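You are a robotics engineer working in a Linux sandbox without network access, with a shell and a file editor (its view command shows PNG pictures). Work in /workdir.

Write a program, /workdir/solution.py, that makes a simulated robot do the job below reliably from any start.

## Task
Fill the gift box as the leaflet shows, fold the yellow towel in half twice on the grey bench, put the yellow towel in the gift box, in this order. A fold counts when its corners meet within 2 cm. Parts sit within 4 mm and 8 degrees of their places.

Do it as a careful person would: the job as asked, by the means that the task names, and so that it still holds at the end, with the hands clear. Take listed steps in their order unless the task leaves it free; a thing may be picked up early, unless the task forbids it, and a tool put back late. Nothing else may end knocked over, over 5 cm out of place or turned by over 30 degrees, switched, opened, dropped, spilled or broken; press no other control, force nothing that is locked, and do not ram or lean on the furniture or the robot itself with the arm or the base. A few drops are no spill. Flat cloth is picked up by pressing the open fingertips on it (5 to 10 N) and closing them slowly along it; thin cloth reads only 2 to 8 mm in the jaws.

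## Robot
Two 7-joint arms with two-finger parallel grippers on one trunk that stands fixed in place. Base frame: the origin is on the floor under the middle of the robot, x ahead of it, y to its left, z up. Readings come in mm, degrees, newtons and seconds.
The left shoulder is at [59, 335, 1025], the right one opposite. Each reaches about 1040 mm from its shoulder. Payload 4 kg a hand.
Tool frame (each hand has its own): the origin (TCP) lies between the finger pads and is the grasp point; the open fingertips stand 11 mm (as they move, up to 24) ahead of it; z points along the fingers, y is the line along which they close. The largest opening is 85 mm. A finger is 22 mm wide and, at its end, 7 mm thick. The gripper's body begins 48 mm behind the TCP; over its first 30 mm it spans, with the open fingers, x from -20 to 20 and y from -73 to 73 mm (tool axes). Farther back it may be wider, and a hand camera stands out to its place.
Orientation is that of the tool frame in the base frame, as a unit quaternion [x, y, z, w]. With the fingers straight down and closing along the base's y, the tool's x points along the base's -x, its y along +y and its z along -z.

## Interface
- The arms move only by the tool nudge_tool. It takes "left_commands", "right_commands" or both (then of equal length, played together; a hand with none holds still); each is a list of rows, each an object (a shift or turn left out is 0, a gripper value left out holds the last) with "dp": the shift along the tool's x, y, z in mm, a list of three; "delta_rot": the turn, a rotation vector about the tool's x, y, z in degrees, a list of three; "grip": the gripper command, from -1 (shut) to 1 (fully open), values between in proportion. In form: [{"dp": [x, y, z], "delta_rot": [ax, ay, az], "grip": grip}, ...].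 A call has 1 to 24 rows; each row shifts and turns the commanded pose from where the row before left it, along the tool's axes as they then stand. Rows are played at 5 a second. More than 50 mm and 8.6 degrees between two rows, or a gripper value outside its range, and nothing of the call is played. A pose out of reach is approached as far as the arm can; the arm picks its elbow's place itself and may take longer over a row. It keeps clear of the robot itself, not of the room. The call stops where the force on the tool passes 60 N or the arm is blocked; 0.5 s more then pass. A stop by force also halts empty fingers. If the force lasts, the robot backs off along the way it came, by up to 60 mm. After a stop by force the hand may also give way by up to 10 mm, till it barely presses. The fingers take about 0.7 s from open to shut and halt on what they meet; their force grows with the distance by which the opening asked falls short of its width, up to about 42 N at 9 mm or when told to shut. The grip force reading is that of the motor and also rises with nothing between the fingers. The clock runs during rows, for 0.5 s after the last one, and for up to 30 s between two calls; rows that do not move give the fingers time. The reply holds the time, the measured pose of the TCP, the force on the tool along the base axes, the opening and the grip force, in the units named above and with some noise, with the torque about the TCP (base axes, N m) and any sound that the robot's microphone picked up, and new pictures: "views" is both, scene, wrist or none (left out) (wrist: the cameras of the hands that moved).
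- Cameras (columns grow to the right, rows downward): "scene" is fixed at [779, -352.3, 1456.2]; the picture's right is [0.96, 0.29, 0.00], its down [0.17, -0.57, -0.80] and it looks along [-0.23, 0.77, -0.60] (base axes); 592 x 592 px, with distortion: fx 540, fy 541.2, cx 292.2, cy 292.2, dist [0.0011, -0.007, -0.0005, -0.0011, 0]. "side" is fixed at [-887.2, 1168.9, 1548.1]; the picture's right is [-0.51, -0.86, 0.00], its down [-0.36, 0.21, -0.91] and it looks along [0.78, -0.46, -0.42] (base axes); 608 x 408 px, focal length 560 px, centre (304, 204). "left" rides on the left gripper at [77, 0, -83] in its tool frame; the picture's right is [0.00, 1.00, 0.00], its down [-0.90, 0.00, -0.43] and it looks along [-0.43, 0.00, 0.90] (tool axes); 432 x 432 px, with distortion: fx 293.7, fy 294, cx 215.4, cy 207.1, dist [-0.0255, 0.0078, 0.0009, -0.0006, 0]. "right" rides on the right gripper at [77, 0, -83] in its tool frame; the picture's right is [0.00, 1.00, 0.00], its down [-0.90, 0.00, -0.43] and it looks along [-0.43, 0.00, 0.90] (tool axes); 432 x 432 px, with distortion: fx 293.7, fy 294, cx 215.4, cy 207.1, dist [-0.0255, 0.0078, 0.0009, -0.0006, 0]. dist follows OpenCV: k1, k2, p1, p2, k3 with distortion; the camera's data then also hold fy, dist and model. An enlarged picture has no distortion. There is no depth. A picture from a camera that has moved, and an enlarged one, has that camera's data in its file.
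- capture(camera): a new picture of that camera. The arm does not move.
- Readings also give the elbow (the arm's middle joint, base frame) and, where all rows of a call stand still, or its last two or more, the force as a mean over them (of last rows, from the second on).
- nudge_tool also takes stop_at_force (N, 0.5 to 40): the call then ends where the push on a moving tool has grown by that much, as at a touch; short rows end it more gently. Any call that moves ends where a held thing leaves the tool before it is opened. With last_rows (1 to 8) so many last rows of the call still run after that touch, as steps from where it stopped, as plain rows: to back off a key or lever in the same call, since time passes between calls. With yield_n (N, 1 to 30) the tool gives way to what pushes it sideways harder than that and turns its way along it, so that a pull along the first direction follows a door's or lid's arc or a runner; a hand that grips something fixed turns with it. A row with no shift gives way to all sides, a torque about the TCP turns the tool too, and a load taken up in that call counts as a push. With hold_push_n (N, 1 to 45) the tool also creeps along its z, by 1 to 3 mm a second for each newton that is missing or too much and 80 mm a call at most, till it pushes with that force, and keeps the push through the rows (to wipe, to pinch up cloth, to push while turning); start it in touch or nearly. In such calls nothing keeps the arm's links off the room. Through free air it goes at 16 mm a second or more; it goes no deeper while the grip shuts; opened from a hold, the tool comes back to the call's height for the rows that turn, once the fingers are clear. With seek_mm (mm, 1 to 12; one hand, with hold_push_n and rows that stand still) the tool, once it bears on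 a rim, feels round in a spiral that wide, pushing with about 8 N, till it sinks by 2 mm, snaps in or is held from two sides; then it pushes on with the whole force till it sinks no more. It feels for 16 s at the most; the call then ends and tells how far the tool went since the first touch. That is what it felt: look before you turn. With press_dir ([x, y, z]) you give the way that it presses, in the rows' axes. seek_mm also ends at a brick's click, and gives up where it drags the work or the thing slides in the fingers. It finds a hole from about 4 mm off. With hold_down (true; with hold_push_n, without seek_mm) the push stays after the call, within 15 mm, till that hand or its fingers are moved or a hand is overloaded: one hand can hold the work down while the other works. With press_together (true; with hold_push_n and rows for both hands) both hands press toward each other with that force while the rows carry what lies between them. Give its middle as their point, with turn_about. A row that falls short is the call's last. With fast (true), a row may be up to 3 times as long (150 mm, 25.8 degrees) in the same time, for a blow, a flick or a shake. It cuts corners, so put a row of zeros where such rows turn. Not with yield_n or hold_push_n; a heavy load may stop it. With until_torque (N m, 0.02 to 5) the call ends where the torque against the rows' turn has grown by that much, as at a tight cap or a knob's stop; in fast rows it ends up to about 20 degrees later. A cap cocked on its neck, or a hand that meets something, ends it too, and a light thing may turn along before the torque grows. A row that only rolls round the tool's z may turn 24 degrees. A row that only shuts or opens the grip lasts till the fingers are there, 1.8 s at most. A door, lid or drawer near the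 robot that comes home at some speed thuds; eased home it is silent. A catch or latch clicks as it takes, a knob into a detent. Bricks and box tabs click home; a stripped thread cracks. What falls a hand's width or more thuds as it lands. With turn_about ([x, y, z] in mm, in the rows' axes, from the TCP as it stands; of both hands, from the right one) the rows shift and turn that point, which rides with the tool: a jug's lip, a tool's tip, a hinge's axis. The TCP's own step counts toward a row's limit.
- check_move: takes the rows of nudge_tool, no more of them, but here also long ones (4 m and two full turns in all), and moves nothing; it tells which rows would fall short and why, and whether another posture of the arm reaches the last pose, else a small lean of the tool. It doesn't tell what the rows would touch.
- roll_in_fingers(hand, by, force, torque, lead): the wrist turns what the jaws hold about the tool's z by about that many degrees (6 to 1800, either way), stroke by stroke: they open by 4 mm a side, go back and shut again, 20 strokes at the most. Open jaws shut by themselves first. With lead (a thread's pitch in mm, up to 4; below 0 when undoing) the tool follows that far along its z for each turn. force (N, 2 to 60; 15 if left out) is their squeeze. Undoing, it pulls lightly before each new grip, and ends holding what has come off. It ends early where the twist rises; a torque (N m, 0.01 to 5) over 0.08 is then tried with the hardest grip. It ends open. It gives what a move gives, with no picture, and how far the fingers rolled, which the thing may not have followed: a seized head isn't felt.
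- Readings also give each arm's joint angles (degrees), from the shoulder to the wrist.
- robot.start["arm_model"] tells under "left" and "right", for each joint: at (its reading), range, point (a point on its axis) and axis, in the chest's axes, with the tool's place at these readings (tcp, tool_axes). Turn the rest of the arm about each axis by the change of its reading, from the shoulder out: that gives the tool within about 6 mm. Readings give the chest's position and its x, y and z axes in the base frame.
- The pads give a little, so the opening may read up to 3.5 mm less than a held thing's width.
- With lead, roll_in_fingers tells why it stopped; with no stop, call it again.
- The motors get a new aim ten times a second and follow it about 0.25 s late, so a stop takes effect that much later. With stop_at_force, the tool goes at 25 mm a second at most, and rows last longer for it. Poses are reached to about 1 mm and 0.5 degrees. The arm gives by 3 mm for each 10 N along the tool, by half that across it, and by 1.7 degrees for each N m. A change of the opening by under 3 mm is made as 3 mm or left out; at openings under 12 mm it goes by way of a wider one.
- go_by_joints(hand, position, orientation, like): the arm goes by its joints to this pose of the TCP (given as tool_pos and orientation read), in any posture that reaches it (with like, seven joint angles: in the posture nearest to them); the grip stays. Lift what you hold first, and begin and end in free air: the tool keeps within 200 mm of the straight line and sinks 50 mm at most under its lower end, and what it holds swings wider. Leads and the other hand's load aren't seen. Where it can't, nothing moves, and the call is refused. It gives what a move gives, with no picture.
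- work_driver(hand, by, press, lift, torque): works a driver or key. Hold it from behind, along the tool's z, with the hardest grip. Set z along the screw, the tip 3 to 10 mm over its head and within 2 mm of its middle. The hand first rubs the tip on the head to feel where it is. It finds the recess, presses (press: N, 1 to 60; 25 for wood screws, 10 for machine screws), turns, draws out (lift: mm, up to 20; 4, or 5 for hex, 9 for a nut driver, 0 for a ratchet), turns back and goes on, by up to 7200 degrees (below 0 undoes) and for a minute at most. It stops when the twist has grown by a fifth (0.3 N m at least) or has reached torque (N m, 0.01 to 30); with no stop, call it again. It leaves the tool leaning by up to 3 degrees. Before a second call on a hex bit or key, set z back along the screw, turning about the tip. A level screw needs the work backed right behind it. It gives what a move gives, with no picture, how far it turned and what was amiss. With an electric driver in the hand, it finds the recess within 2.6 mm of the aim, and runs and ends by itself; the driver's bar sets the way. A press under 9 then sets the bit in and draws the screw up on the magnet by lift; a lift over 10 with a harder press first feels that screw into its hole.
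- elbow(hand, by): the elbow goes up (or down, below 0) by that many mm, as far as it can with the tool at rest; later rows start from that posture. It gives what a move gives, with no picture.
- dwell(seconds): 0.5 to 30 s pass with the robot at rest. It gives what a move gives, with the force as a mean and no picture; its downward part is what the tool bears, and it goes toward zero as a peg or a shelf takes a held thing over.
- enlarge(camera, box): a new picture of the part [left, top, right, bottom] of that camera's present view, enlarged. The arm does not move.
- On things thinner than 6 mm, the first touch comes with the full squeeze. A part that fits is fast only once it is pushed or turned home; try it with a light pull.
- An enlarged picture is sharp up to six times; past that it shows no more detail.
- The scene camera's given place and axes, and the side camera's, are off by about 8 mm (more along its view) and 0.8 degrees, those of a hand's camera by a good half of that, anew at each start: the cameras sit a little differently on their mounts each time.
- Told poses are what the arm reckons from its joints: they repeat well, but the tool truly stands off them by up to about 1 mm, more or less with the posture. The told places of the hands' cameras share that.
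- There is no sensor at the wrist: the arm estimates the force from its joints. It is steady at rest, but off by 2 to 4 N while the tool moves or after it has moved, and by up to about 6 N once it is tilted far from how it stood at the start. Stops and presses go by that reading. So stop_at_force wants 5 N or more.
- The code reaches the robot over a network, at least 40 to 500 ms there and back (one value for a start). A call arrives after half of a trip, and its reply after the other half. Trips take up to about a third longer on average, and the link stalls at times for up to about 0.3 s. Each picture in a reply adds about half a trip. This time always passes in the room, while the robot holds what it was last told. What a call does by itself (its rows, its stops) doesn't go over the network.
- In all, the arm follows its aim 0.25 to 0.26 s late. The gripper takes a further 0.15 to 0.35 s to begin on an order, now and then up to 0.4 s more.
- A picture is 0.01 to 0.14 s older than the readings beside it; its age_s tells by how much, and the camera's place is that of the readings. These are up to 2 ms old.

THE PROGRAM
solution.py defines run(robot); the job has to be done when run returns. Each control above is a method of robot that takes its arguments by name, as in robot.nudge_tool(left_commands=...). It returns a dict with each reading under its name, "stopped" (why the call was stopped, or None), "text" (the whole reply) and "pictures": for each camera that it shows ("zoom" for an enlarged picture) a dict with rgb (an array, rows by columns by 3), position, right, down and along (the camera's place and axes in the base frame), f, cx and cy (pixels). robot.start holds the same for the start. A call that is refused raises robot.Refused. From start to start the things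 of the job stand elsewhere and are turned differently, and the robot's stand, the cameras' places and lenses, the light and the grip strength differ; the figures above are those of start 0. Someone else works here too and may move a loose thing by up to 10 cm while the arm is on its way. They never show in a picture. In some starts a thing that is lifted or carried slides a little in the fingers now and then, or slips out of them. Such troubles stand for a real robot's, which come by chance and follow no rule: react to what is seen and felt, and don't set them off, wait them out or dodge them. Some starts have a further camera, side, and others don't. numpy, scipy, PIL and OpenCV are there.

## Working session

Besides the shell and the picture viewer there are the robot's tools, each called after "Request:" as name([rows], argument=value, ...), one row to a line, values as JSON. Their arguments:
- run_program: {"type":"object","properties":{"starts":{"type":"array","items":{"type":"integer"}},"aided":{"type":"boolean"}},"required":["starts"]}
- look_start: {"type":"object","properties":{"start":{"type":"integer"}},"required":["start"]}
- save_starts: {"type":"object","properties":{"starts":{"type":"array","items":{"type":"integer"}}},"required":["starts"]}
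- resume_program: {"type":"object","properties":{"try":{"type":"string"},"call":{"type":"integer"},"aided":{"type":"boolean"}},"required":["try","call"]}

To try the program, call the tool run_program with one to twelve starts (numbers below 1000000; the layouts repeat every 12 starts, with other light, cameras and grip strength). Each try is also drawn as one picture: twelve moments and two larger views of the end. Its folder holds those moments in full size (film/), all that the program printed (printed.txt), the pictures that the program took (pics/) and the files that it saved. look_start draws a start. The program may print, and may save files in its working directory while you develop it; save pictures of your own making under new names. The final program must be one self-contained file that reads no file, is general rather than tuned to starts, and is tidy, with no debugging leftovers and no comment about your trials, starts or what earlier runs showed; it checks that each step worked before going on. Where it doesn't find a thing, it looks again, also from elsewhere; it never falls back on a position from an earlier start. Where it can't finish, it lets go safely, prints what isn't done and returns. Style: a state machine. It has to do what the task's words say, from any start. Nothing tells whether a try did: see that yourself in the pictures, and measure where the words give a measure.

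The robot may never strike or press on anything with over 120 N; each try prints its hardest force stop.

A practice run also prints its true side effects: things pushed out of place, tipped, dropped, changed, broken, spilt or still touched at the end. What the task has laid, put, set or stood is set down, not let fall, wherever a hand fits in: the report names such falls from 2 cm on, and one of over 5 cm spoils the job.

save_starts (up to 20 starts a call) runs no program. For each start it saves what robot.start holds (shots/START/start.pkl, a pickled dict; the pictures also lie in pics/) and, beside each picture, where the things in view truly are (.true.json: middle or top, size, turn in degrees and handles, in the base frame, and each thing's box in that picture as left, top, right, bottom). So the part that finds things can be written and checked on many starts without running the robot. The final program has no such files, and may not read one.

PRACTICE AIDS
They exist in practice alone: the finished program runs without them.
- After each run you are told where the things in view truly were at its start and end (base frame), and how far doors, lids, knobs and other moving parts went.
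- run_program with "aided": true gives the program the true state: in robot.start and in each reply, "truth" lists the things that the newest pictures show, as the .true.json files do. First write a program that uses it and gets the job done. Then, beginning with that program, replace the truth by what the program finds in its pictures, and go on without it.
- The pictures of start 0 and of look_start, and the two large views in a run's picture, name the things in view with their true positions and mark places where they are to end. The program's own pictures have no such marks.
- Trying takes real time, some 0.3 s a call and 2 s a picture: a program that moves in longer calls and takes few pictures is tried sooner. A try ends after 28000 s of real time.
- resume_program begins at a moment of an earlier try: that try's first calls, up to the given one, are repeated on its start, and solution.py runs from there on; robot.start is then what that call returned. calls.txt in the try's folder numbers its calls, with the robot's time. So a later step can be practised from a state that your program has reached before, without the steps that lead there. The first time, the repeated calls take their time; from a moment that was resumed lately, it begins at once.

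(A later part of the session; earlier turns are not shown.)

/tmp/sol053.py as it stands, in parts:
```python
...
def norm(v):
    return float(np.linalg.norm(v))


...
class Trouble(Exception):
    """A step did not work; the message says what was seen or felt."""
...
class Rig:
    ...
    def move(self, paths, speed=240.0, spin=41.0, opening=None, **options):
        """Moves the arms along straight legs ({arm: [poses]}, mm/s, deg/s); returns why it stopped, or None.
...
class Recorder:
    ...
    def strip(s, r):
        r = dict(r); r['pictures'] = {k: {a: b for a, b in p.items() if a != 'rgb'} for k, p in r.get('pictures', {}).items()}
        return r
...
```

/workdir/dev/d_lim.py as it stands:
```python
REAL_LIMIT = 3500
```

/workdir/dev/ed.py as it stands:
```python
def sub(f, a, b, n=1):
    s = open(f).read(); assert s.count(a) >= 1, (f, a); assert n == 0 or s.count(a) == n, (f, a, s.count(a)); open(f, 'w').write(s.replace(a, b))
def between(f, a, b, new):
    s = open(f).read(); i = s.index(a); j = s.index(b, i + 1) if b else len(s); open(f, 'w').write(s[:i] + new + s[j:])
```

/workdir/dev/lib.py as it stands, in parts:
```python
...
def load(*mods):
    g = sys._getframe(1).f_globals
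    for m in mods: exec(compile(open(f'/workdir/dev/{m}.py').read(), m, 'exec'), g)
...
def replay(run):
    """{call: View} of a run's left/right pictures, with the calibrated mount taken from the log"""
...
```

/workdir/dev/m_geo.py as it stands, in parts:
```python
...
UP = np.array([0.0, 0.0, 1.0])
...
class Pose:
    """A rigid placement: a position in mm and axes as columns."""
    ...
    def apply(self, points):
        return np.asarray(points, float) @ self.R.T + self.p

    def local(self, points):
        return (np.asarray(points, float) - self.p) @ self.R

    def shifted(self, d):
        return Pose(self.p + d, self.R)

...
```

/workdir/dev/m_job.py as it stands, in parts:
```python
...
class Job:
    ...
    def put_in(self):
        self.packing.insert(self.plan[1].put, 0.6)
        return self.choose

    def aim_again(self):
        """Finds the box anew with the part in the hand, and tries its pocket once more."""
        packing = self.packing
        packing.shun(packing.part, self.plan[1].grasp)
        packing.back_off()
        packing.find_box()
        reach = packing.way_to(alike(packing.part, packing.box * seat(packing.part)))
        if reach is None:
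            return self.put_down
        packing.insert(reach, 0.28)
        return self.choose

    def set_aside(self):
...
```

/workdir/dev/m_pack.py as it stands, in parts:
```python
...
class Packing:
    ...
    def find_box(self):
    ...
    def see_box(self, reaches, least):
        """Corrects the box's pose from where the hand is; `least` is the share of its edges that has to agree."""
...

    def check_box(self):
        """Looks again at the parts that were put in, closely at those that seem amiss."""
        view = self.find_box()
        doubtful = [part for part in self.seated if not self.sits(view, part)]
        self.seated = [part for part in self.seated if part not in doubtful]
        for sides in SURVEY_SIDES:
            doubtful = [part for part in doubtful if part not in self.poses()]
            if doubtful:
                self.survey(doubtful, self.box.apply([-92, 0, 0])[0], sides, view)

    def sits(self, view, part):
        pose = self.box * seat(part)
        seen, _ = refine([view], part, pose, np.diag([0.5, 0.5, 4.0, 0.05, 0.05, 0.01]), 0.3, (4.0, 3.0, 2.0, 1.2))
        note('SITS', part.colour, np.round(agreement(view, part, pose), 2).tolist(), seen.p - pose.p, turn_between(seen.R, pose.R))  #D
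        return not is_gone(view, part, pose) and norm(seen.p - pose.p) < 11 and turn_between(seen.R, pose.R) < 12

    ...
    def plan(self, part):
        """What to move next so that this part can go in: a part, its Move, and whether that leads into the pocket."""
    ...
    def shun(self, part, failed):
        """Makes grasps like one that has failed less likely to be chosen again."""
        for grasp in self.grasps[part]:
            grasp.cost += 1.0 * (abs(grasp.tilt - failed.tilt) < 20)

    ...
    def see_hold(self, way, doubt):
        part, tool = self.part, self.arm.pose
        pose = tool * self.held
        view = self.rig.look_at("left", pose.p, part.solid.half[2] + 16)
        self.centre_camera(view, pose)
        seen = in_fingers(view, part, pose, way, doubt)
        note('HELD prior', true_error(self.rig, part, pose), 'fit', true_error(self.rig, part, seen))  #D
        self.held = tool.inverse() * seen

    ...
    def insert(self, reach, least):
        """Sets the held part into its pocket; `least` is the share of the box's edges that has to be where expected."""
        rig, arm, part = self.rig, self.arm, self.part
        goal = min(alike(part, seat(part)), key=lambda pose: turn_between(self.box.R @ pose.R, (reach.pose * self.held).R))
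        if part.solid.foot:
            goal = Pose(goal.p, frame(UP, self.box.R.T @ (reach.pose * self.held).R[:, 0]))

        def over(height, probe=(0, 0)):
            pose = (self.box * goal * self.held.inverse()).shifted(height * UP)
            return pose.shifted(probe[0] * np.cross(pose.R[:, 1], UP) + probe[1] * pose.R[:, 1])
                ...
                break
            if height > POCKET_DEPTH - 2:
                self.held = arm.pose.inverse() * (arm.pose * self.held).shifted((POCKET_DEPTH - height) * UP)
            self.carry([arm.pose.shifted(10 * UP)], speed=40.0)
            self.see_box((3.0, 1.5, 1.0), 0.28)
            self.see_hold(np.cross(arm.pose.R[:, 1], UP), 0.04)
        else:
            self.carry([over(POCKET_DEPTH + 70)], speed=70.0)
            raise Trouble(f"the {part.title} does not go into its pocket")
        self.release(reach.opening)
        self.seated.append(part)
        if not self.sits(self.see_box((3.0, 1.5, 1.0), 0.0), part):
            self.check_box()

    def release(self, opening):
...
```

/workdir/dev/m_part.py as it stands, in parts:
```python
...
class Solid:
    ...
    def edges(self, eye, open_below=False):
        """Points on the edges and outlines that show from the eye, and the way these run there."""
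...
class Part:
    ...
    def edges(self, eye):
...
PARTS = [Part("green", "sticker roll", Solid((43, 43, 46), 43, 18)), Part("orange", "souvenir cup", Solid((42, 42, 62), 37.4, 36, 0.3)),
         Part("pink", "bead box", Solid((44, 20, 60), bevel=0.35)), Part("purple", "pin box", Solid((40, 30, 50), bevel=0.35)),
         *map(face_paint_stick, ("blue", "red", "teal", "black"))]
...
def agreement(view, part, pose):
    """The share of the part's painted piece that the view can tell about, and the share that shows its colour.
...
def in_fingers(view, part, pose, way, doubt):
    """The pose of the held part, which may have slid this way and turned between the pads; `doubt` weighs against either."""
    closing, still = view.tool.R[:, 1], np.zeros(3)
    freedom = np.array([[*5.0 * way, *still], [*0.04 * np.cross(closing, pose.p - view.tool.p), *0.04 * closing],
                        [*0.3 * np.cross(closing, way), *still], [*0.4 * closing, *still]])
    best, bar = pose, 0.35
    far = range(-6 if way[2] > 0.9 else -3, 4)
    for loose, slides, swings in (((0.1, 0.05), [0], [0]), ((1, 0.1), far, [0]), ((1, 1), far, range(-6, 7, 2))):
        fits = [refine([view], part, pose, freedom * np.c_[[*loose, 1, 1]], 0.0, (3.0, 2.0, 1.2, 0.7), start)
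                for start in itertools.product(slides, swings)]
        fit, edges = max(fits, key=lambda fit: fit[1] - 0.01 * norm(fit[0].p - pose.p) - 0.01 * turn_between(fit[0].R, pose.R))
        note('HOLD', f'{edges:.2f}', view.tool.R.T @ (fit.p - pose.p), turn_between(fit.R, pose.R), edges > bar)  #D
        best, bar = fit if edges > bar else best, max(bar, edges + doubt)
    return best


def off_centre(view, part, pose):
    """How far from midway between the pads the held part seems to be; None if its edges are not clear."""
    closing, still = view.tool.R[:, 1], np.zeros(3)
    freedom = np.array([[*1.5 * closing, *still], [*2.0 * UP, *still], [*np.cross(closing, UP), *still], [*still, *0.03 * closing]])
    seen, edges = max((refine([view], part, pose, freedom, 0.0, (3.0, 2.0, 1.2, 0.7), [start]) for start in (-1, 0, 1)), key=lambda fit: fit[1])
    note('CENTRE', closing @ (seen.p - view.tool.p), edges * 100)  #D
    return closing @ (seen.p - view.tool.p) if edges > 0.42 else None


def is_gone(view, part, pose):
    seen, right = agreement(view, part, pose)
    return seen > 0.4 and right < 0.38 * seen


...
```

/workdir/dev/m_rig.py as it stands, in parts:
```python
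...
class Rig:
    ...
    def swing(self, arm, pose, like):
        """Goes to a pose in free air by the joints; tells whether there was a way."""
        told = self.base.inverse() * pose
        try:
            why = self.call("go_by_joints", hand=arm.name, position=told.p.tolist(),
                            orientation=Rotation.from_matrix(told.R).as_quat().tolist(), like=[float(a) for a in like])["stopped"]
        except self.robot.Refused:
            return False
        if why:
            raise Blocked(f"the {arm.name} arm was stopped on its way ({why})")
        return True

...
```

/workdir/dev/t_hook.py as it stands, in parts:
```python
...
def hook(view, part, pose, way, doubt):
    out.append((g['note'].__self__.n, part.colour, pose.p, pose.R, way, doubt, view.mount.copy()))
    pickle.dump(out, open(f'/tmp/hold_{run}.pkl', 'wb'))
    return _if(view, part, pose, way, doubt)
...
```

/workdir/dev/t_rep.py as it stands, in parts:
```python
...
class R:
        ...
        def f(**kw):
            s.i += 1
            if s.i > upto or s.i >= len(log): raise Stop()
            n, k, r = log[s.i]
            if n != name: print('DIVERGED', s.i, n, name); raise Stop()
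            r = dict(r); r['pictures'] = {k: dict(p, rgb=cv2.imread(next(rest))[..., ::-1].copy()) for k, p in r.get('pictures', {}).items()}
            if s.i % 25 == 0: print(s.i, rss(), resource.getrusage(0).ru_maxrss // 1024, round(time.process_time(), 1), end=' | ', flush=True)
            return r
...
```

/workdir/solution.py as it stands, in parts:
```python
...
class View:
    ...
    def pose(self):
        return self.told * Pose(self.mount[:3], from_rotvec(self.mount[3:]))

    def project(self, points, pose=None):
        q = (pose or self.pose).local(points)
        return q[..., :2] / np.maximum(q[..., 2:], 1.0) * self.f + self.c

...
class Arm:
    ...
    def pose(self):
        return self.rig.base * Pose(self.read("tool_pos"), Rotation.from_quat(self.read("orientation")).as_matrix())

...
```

View /workdir/v/a.png

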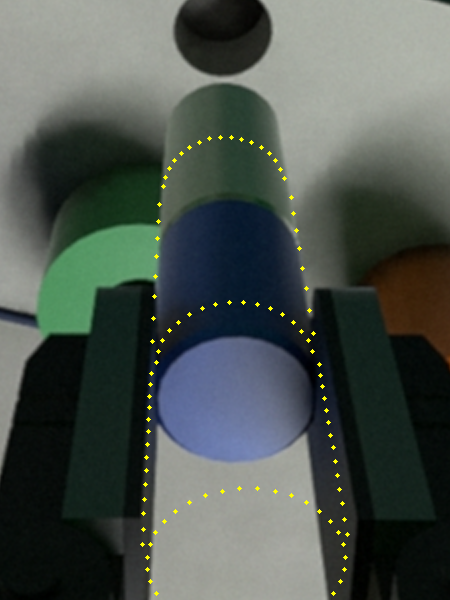

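```bash
cd /workdir/dev; cp /tmp/m_part_053.py m_part.py; python3 - <<'EOF'
from ed import *
sub('m_part.py', '''    """The pose of the held part, which may have slid this way and turned between the pads; `doubt` weighs against either."""''',
 '''    """The pose of the held part, which may have slid this way and turned between the pads; None if none fits.

    `doubt` weighs against either change."""''')
sub('m_part.py', "    best, bar = pose, 0.35\n", "    best, bar = None, 0.35\n")
sub('m_part.py', '''def off_centre(''', '''def slid_far(view, part, pose):
    """The pose of a held part that has slid nearly out of the fingers, if its edges and colour show that; else None."""
    seen = in_fingers(view, part, pose.shifted(-20 * UP), UP, 0.12)
    if seen is None:
        return None
    (told_now, right_now), (told_before, right_before) = agreement(view, part, seen), agreement(view, part, pose)
    note('FAR', np.round([told_now, right_now, told_before, right_before], 2).tolist())  #D
    return seen if right_now / max(told_now, 0.2) > right_before / max(told_before, 0.2) + 0.15 else None


def off_centre(''')
sub('m_pack.py', "        seen = in_fingers(view, part, pose, way, doubt)\n", "        seen = in_fingers(view, part, pose, way, doubt) or slid_far(view, part, pose) or pose\n")
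EOF
grep -n "__len__\|__bool__" m_geo.py; cat > t_hold.py <<'EOF'
from lib import *
load('m_geo','m_kin','m_rig','d_exp','m_col','m_out','m_box','m_part','m_hand'); from mont import mont
def note(*a): print('  ',*[np.round(x,1) if not isinstance(x,(str,bool,list,np.bool_)) else x for x in a[1:]],end='')
run=sys.argv[1]; V=replay(run); H=pickle.load(open(f'/tmp/hold_{run}.pkl','rb')); ims=[]
for n,c,p,R,way,doubt,m in H:
    if n > int(sys.argv[2]) or (way[2]<.9 and n!=275): continue
    v=V[n]; v.mount[:]=m; part=[q for q in PARTS if q.colour==c][0]; pose=Pose(p,R)
    print(n,c,end=''); f=slid_far(v,part,pose); print(f is not None)
    im=cv2.resize(v.rgb[...,::-1],None,fx=2,fy=2,interpolation=cv2.INTER_CUBIC)
    if f:
        for q in v.project(f.apply(part.edges(f.local(v.pose.p))[0])): cv2.circle(im,tuple((2*q+.5).round().astype(int)),2,(0,255,255),-1)
        ims.append(im[100:700,200:650])
if ims: cv2.imwrite('/workdir/v/a.png',np.hstack(ims))
EOF
(python3 t_rep.py 049_start116 525 /workdir/runs/049_start116/solution.py > /tmp/rep116.txt 2>&1 &); python3 t_hold.py 053_start210 280
```

```text
96 green   0.12 [-0.  -0.1  0. ] 0.0 False   0.12 [ 1.4 -0.1  2.5] 0.0 False   0.85 [-10.3  -0.1 -16.9] 0.5 True   [0.17, 0.11, 0.17, 0.11]False
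195 orange   0.03 [0.  0.1 0. ] 0.0 False   0.04 [-1.1  0.   0.3] 0.0 False   0.45 [15.5 -0.1 -2.5] 2.4 True   [0.83, 0.61, 0.81, 0.59]False
220 pink   0.30 [-0.  -0.2  0. ] 0.0 False   0.60 [ -0.1  -0.2 -20.2] 0.1 True   0.78 [ -0.1  -0.2 -20.5] 0.2 True   [0.33, 0.17, 0.34, 0.17]False
243 purple   0.22 [-0.1 -0.1 -0.1] 0.0 False   0.69 [ -0.   -0.1 -19.7] 0.0 True   0.75 [ -0.1  -0.2 -19.6] 0.2 False   [0.72, 0.71, 0.71, 0.69]False
266 blue   0.12 [0.1 0.  0.2] 0.0 False   0.38 [ 0.  -0.1  2.5] 0.0 True   0.40 [-0.9 -0.   3. ] 1.1 False   [0.78, 0.71, 0.69, 0.28]True
275 blue   0.14 [-0.2  0.  -0.3] 0.0 False   0.25 [-0.  -0.1 -1.4] 0.0 False   0.34 [ 0.8 -0.1 -1.9] 1.0 FalseFalse
```

View /workdir/v/a.png

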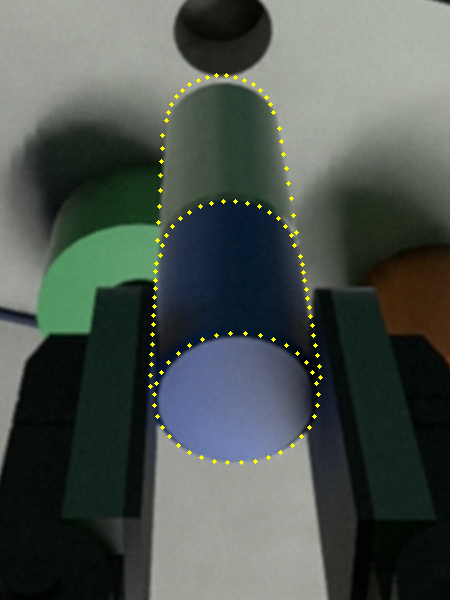

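```bash
cd /workdir/dev; grep -c "STATE put_down" /workdir/runs/0[345]*/log.txt | grep -v ":0"; grep -c "STATE set_aside" /workdir/runs/0[45]*/log.txt | grep -v ":0" | wc -l; grep -h "STATE aim_again" -B1 /workdir/runs/0[45]*/log.txt | grep TROUBLE | cut -c1-120; cat m_plan.py | sed -n '83,150p'; cat /tmp/rep116.txt
```

```text
/workdir/runs/036_start29/log.txt:1
/workdir/runs/044_start62/log.txt:1
/workdir/runs/044_start68/log.txt:1
/workdir/runs/044_start69/log.txt:1
/workdir/runs/049_start113/log.txt:1
20
[95 147.2] TROUBLE put_in the box is not where it was
[239 336.3] TROUBLE put_in the left arm finds no way to the place
[161 242.9] TROUBLE put_in the left arm finds no way to the place
[344 472.3] TROUBLE put_in the left arm finds no way to the place
[274 308.8] TROUBLE put_in the bead box does not go into its pocket
[525 594.9] TROUBLE put_in the box is not where it was
[198 399.4] TROUBLE put_in the box is not where it was
[354 832.1] TROUBLE put_in the blue face paint stick does not go into its pocket
def alike(part, pose):
    """The poses in which the part looks the same as in this one."""
    return [pose * spun(a) for a in range(0, 360, 15 if part.solid.foot else 180)]


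class Move:
    """A plan to take a part from one pose to another."""

    def __init__(self, cost, grasp, take, put):
        self.cost, self.grasp, self.take, self.put = cost, grasp, take, put


def plan_put(arm, part, tool, width, goals, obstacles, near):
    return best_reach(arm, part, tool, width, goals, obstacles, ((4, 0.0),), near)


def plan_move(arm, part, choices, start, goals, obstacles):
    """The best Move, with one of these grasps, that takes the part from `start` to one of the goals; None if there is none."""
    best, starts = None, alike(part, start)
    for grasp in sorted(choices, key=lambda grasp: grasp.cost):
        if best and grasp.cost + 1.0 > best.cost:
            break
        take = best_reach(arm, part, grasp.tool, grasp.width, starts, obstacles, ((11, 0.0), (7, 0.6), (4, 2.0)))
        put = take and plan_put(arm, part, grasp.tool, grasp.width, goals, obstacles, take[2])
        if put and (best is None or grasp.cost + take[0] + put[0] < best.cost):
            best = Move(grasp.cost + take[0] + put[0], grasp, take[1], put[1])
    return best


def free_spots(near, obstacles, count=3):
    """Roomy places on the bench, well apart from each other."""
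    spots = np.array([[x, y, 10.0] for x in range(-400, 200, 20) for y in range(110, 310, 20)])
    room = np.min([solid.distance(pose.local(spots)) for solid, pose in obstacles], axis=0)
    spots = spots[np.argsort(0.08 * np.linalg.norm(spots - near, axis=1) - np.minimum(room, 80))]
    for _ in range(count):
        yield level(spots[0])
        spots = spots[np.linalg.norm(spots - spots[0], axis=1) > 90]


def resting_places(part, start, spot, lying):
    """The poses of the part at this spot of the bench: upright, or lying along the bench."""
    side = start.R[:, np.abs(start.R[2, :2]).argmax()]
    flat = frame(heading(0), UP) @ frame(UP, start.R.T @ side * np.sign(side[2] + 1e-6)).T
    turns = [turn(UP, a) @ flat for a in (-30, 0, 30, 150, 180, 210)] if lying else [turn(UP, a) for a in range(0, 360, 15)]
    return [Pose(spot - lowest(part, Pose([0, 0, 0], R)) * UP, R) for R in turns]


def plan_aside(arm, part, choices, start, obstacles):
    """A Move to a free spot of the bench, with the part upright if that can be done; None if there is none."""
    for lying in (False, True):
        moves = []
        for spot in free_spots(start.p, obstacles + [(part.solid, start)]):
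            moves += filter(None, [plan_move(arm, part, choices, start, resting_places(part, start, spot, lying), obstacles)])
            if moves and moves[-1].cost < 5.5:
                break
        if moves:
            return min(moves, key=lambda move: move.cost)
    return None
base 111
25 131 144 3.2 | 50 172 181 4.9 | 75 231 231 6.5 | 100 233 498 17.0 | 125 233 498 19.6 | 150 233 498 21.6 | 
```

```bash
cd /workdir/dev; python3 - <<'EOF'
from ed import *
sub('m_pack.py', '''    def check_box(self):
        """Looks again at the parts that were put in, closely at those that seem amiss."""
        view = self.find_box()
        doubtful = [part for part in self.seated if not self.sits(view, part)]''', '''    def check_box(self, *doubted):
        """Looks again at the parts that were put in, closely at the doubted ones and those that seem amiss."""
        view = self.find_box()
        doubtful = [part for part in self.seated if part in doubted or not self.sits(view, part)]''')
sub('m_pack.py', '''        return not is_gone(view, part, pose) and norm(seen.p - pose.p) < 11''', '''        least = 0.58 if part.lift and part.colour != "black" else 0.38
        return not is_gone(view, part, pose, least) and norm(seen.p - pose.p) < 11''')
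sub('m_part.py', '''def is_gone(view, part, pose):
    seen, right = agreement(view, part, pose)
    return seen > 0.4 and right < 0.38 * seen''', '''def is_gone(view, part, pose, least=0.38):
    seen, right = agreement(view, part, pose)
    return seen > 0.4 and right < least * seen''')
sub('m_pack.py', '''        """Sets the held part into its pocket; `least` is the share of the box's edges that has to be where expected."""''',
 '''        """Sets the held part into its pocket and tells if it went in; `least` is the share of the box's edges that has to agree."""''')
sub('m_pack.py', '''            raise Trouble(f"the {part.title} does not go into its pocket")
''', '''            return False
''')
sub('m_pack.py', '''        if not self.sits(self.see_box((3.0, 1.5, 1.0), 0.0), part):
            self.check_box()
''', '''        if not self.sits(self.see_box((3.0, 1.5, 1.0), 0.0), part) or height > 7:
            self.check_box(part)
        return True
''')
sub('m_job.py', '''        self.packing.insert(self.plan[1].put, 0.6)
        return self.choose
''', '''        part, move, _ = self.plan
        if self.packing.insert(move.put, 0.6):
            return self.choose
        self.packing.shun(part, move.grasp)
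        return self.put_down
''')
sub('m_job.py', '''        if reach is None:
            return self.put_down
        packing.insert(reach, 0.28)
        return self.choose
''', '''        return self.choose if reach and packing.insert(reach, 0.28) else self.put_down
''')
EOF
sed -n '/def insert/,/def release/p' m_pack.py | tail -22; grep -l "STATE" /workdir/runs/0[45]*/log.txt | xargs grep -A12 "SITS" | grep -c "PART "; python3 - <<'EOF'
import glob,re
# how often has a part been surveyed inside the box, and with what result
for f in sorted(glob.glob('/workdir/runs/0[345]*/log.txt')):
    for l in open(f):
        m=re.search(r'PART (\w+) ([\d.]+) \[([-\d.]+), ([-\d.]+), ([-\d.]+)\]',l)
        if m and float(m[3])>200: print(f.split('/')[3],l.strip()[:130])
EOF
```

```text
        self.see_hold(UP, 0.12)
        self.carry([over(POCKET_DEPTH + 55), over(POCKET_DEPTH + 14)], speed=70.0)
        self.see_box((3.0, 1.5, 1.0), 0.28)
        for probe in PROBES:
            height = lower(probe)
            if height < POCKET_DEPTH - 7:
                break
            if height > POCKET_DEPTH - 2:
                self.held = arm.pose.inverse() * (arm.pose * self.held).shifted((POCKET_DEPTH - height) * UP)
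            self.carry([arm.pose.shifted(10 * UP)], speed=40.0)
            self.see_box((3.0, 1.5, 1.0), 0.28)
            self.see_hold(np.cross(arm.pose.R[:, 1], UP), 0.04)
        else:
            self.carry([over(POCKET_DEPTH + 70)], speed=70.0)
            return False
        self.release(reach.opening)
        self.seated.append(part)
        if not self.sits(self.see_box((3.0, 1.5, 1.0), 0.0), part) or height > 7:
            self.check_box(part)
        return True

    def release(self, opening):
0
032_start14 [277 479.6] PART pink 142.3 [441.5, 72.4, 44.0] [0.0, 0.0, 100.0] err[-0.4,1.8,0.0] tilt 0.0/0
032_start14 [289 501.1] PART purple 138.7 [447.9, 137.1, 39.0] [0.0, 0.0, 100.0] err[1.0,2.2,0.0] tilt 0.0/0
032_start19 [293 456.8] PART purple 129.6 [343.6, 104.1, 39.0] [0.0, 0.0, 100.0] err[0.6,-0.4,0.0] tilt 0.0/0
032_start20 [247 393.0] PART pink 141.0 [231.4, 309.4, 44.4] [4.5, -6.9, 99.7] err[-1.2,1.2,0.4] tilt 4.7/0
032_start20 [401 600.2] PART green 143.8 [231.3, 177.8, 36.7] [0.0, -0.0, 100.0] err[2.2,-1.0,-0.3] tilt 0.0/0
032_start20 [401 600.2] PART purple 127.6 [232.1, 245.6, 39.4] [0.0, 0.0, 100.0] err[0.1,-1.0,0.4] tilt 0.0/0
032_start20 [401 600.2] PART blue 135.0 [285.8, 176.7, 49.4] [0.0, -0.0, 100.0] err[1.6,0.8,0.4] tilt 0.0/0
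032_start20 [401 600.2] PART red 128.9 [286.4, 108.8, 48.9] [-0.0, -0.0, 100.0] err[3.5,0.7,-0.1] tilt 0.0/0
032_start20 [401 600.2] PART teal 135.9 [287.6, 308.8, 48.4] [0.0, 0.0, 100.0] err[-0.9,0.0,-0.6] tilt 0.0/0
032_start20 [416 630.0] PART pink 136.6 [231.3, 313.0, 41.0] [6.5, -7.0, 99.5] err[-2.1,1.3,-3.0] tilt 5.5/0
032_start21 [372 515.4] PART pink 134.6 [428.9, 54.9, 44.8] [-0.0, 0.0, 100.0] err[0.4,0.7,0.8] tilt 0.0/0
032_start21 [372 515.4] PART purple 128.8 [460.6, 111.4, 40.8] [0.0, 0.0, 100.0] err[0.2,-0.2,1.8] tilt 0.0/0
032_start21 [372 515.4] PART blue 125.4 [446.5, 198.8, 49.9] [0.0, -0.0, 100.0] err[-1.8,-1.1,0.9] tilt 0.0/0
032_start21 [620 891.5] PART red 125.7 [479.3, 258.2, 49.0] [0.0, 0.0, 100.0] err[-0.8,-0.4,-0.0] tilt 0.0/0
032_start21 [620 891.5] PART teal 125.0 [382.0, 82.3, 49.0] [0.0, 0.0, 100.0] err[-0.5,-1.0,-0.0] tilt 0.0/0
032_start21 [647 930.3] PART pink 130.9 [429.6, 55.0, 45.1] [-0.0, 0.0, 100.0] err[0.4,0.0,1.1] tilt 0.0/0
032_start21 [647 930.3] PART blue 127.6 [446.8, 199.4, 49.0] [0.0, -0.0, 100.0] err[-1.5,-0.5,0.0] tilt 0.0/0
032_start21 [647 930.3] PART red 132.3 [477.6, 258.4, 49.0] [-0.0, -0.0, 100.0] err[-2.5,-0.2,-0.0] tilt 0.0/0
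043_start54 [835 1308.5] PART black 118.6 [441.9, 81.3, 26.2] [-93.1, -28.6, 22.8] err[727.5,14.3,-17.8] tilt 76.8/0
044_start68 [234 395.8] PART pink 147.1 [462.2, 475.3, 31.6] [-25.0, 96.5, -7.5] err[4.0,-4.6,8.6] tilt 94.3/95
044_start68 [291 499.8] PART pink 143.3 [464.7, 474.3, 31.7] [-24.9, 96.6, -7.5] err[6.5,-5.6,8.7] tilt 94.3/95
044_start68 [348 606.1] PART pink 146.9 [462.3, 475.2, 31.6] [-24.9, 96.6, -7.3] err[4.1,-4.7,8.6] tilt 94.2/95
044_start68 [404 710.7] PART pink 142.3 [464.4, 473.8, 31.7] [-25.0, 96.5, -7.7] err[6.2,-6.1,8.7] tilt 94.4/95
044_start68 [460 811.9] PART pink 140.4 [465.6, 474.3, 31.8] [-25.0, 96.5, -7.8] err[7.4,-5.7,8.8] tilt 94.5/95
044_start68 [517 919.5] PART pink 148.0 [462.0, 475.4, 31.6] [-25.1, 96.5, -7.4] err[3.8,-4.6,8.6] tilt 94.2/95
044_start68 [574 1023.5] PART pink 143.2 [464.7, 473.9, 31.7] [-24.9, 96.5, -7.7] err[6.5,-6.0,8.7] tilt 94.4/95
044_start68 [631 1130.4] PART pink 138.8 [464.8, 473.2, 31.7] [-24.9, 96.5, -7.8] err[6.6,-6.8,8.7] tilt 94.5/95
044_start68 [688 1236.4] PART pink 139.2 [462.6, 472.5, 31.8] [-24.9, 96.5, -8.0] err[4.3,-7.4,8.8] tilt 94.6/95
044_start68 [744 1337.2] PART pink 143.7 [464.5, 474.7, 31.7] [-25.1, 96.5, -7.6] err[6.3,-5.3,8.7] tilt 94.4/95
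044_start68 [800 1437.6] PART pink 136.7 [464.3, 472.5, 31.8] [-25.0, 96.5, -8.0] err[6.1,-7.5,8.8] tilt 94.6/95
044_start68 [857 1544.0] PART pink 147.0 [462.0, 475.3, 31.6] [-25.0, 96.5, -7.4] err[3.7,-4.7,8.6] tilt 94.2/95
044_start68 [913 1645.7] PART pink 136.3 [463.8, 472.1, 31.8] [-24.9, 96.5, -8.1] err[5.6,-7.8,8.8] tilt 94.6/95
044_start68 [970 1749.7] PART pink 144.9 [464.7, 473.9, 31.7] [-24.9, 96.5, -7.6] err[6.5,-6.1,8.7] tilt 94.4/95
```

```bash
cd /workdir/dev; echo 'REAL_LIMIT = 3750' > d_lim.py; ./mj d_lim.py; cat /tmp/rep116.txt | tail -3 | cut -c1-300; (python3 t_mem.py 053_start210 272 > /tmp/rep210b.txt 2>&1; cp /tmp/log.txt /tmp/log210.txt) & python3 t_hold.py 049_start116 530 | cut -c1-220; wait; tail -2 /tmp/rep210b.txt | cut -c1-200; tail -14 /tmp/log210.txt | cut -c1-150
```

```text
base 111
25 131 144 3.2 | 50 172 181 4.9 | 75 231 231 6.5 | 100 233 498 17.0 | 125 233 498 19.6 | 150 233 498 21.6 | 175 233 498 26.6 | 200 233 498 28.3 | 225 233 498 31.0 | 250 234 498 33.9 | Setback in put_in: the bead box does not go into its pocket.
275 234 498 36.7 | 300 234 498 40.3 | 325 234 498 43.2 | 350 234 498 45.5 | 375 234 498 49.6 | 400 234 498 51.4 | 425 234 498 53.3 | 
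92 green   0.08 [0.1 0.3 0.2] 0.0 False   0.06 [0.  0.3 1.5] 0.0 False   0.19 [-3.6  0.3  2.1] 4.6 FalseFalse
145 orange   0.12 [ 0.   0.2 -0. ] 0.0 False   0.12 [ 0.   0.2 -0.2] 0.0 False   0.16 [1.4 0.2 0.4] 1.9 FalseFalse
168 pink   0.07 [0. 0. 0.] 0.0 False   0.14 [-0.2  0.  -0.2] 0.0 False   0.58 [-13.5   0.1 -14.8] 1.0 True   [0.71, 0.68, 0.7, 0.68]False
186 pink   0.02 [0.1 0.  0.1] 0.0 False   0.37 [ -5.   -0.1 -18.4] 0.0 True   0.35 [-2.4  0.  -1.5] 2.5 False   [0.67, 0.59, 0.67, 0.58]False
281 pink   0.00 [-0.   0.1 -0.1] 0.0 False   0.22 [-0.6  0.1 -1.6] 0.0 False   0.23 [-0.4  0.1 -1.7] 0.3 FalseFalse
374 purple   0.22 [-0.1  0.1 -0.1] 0.0 False   0.21 [-0.6  0.1  0.4] 0.0 False   0.49 [1.6 0.  3.6] 4.1 True   [0.87, 0.85, 0.72, 0.64]False
397 blue   0.08 [0. 0. 0.] 0.0 False   0.12 [-0.  -0.  -0.6] 0.0 False   0.14 [2.1 0.1 1.9] 2.6 FalseFalse
420 red   0.13 [-0.   0.1 -0.1] 0.0 False   0.14 [ 0.   0.1 -2. ] 0.0 False   0.20 [2.2 0.3 5.8] 2.7 FalseFalse
DIVERGED 269 capture nudge_tool
peak 231 cpu 54.761921734
[521 591.5]   . captu {'camera': 'left'}    (0s)
[521 591.5] SEEBOX 0.73 of 75 [4.2, -0.4, 0.0] -2.1
[522 591.5]   . enlar {'camera': 'left', 'box': [102, 157, 338, 393]}    (0s)
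[522 591.5] HOLD 0.08 [0.1, 0.2, 0.2] 0.0 False
[522 591.5] HOLD 0.17 [0.0, 0.2, 1.0] 0.0 False
[522 591.5] HOLD 0.18 [-0.1, 0.3, 1.4] 0.2 False
[522 591.5] HELD prior err[2.2,0.2,0.6] tilt 0.2/0 fit err[2.2,0.2,0.6] tilt 0.2/0
[523 593.8]   . nudge  l[734.1, 326.7, 848.5] w18.5 F[1.6, 1.5, -1.2] J[-3, 62, -11, 42, 10, 77, -2]   (0s)
[524 594.9]   . dwell {'seconds': 0.5}    (0s)
[525 594.9]   . captu {'camera': 'left'}    (0s)
[525 594.9] SEEBOX 0.00 of 57 [0.0, 0.0, 0.0] -0.0
[525 594.9] TROUBLE put_in the box is not where it was
[525 594.9] STATE aim_again
[525 594.9] real 70.5
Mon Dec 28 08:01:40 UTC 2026
```

```bash
cd /workdir/dev; python3 final.py | tail -5; cp /workdir/solution.py /tmp/clean_054.py; python3 -m pyflakes /tmp/clean_054.py 2>&1 | head -5; grep -c "" /tmp/clean_054.py; for m in part pack cloth job col; do cp m_$m.py /tmp/m_${m}_054.py; done; echo 'REAL_LIMIT = 3850' > d_lim.py; ./mj d_lim.py; grep -n "^REAL_LIMIT" ../solution.py
```

```text
unused []
unknown set()
/workdir/solution.py 2534 lines, longest 157
python3.13: No module named pyflakes
2533
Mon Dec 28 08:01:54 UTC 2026
2613:REAL_LIMIT = 3850
```

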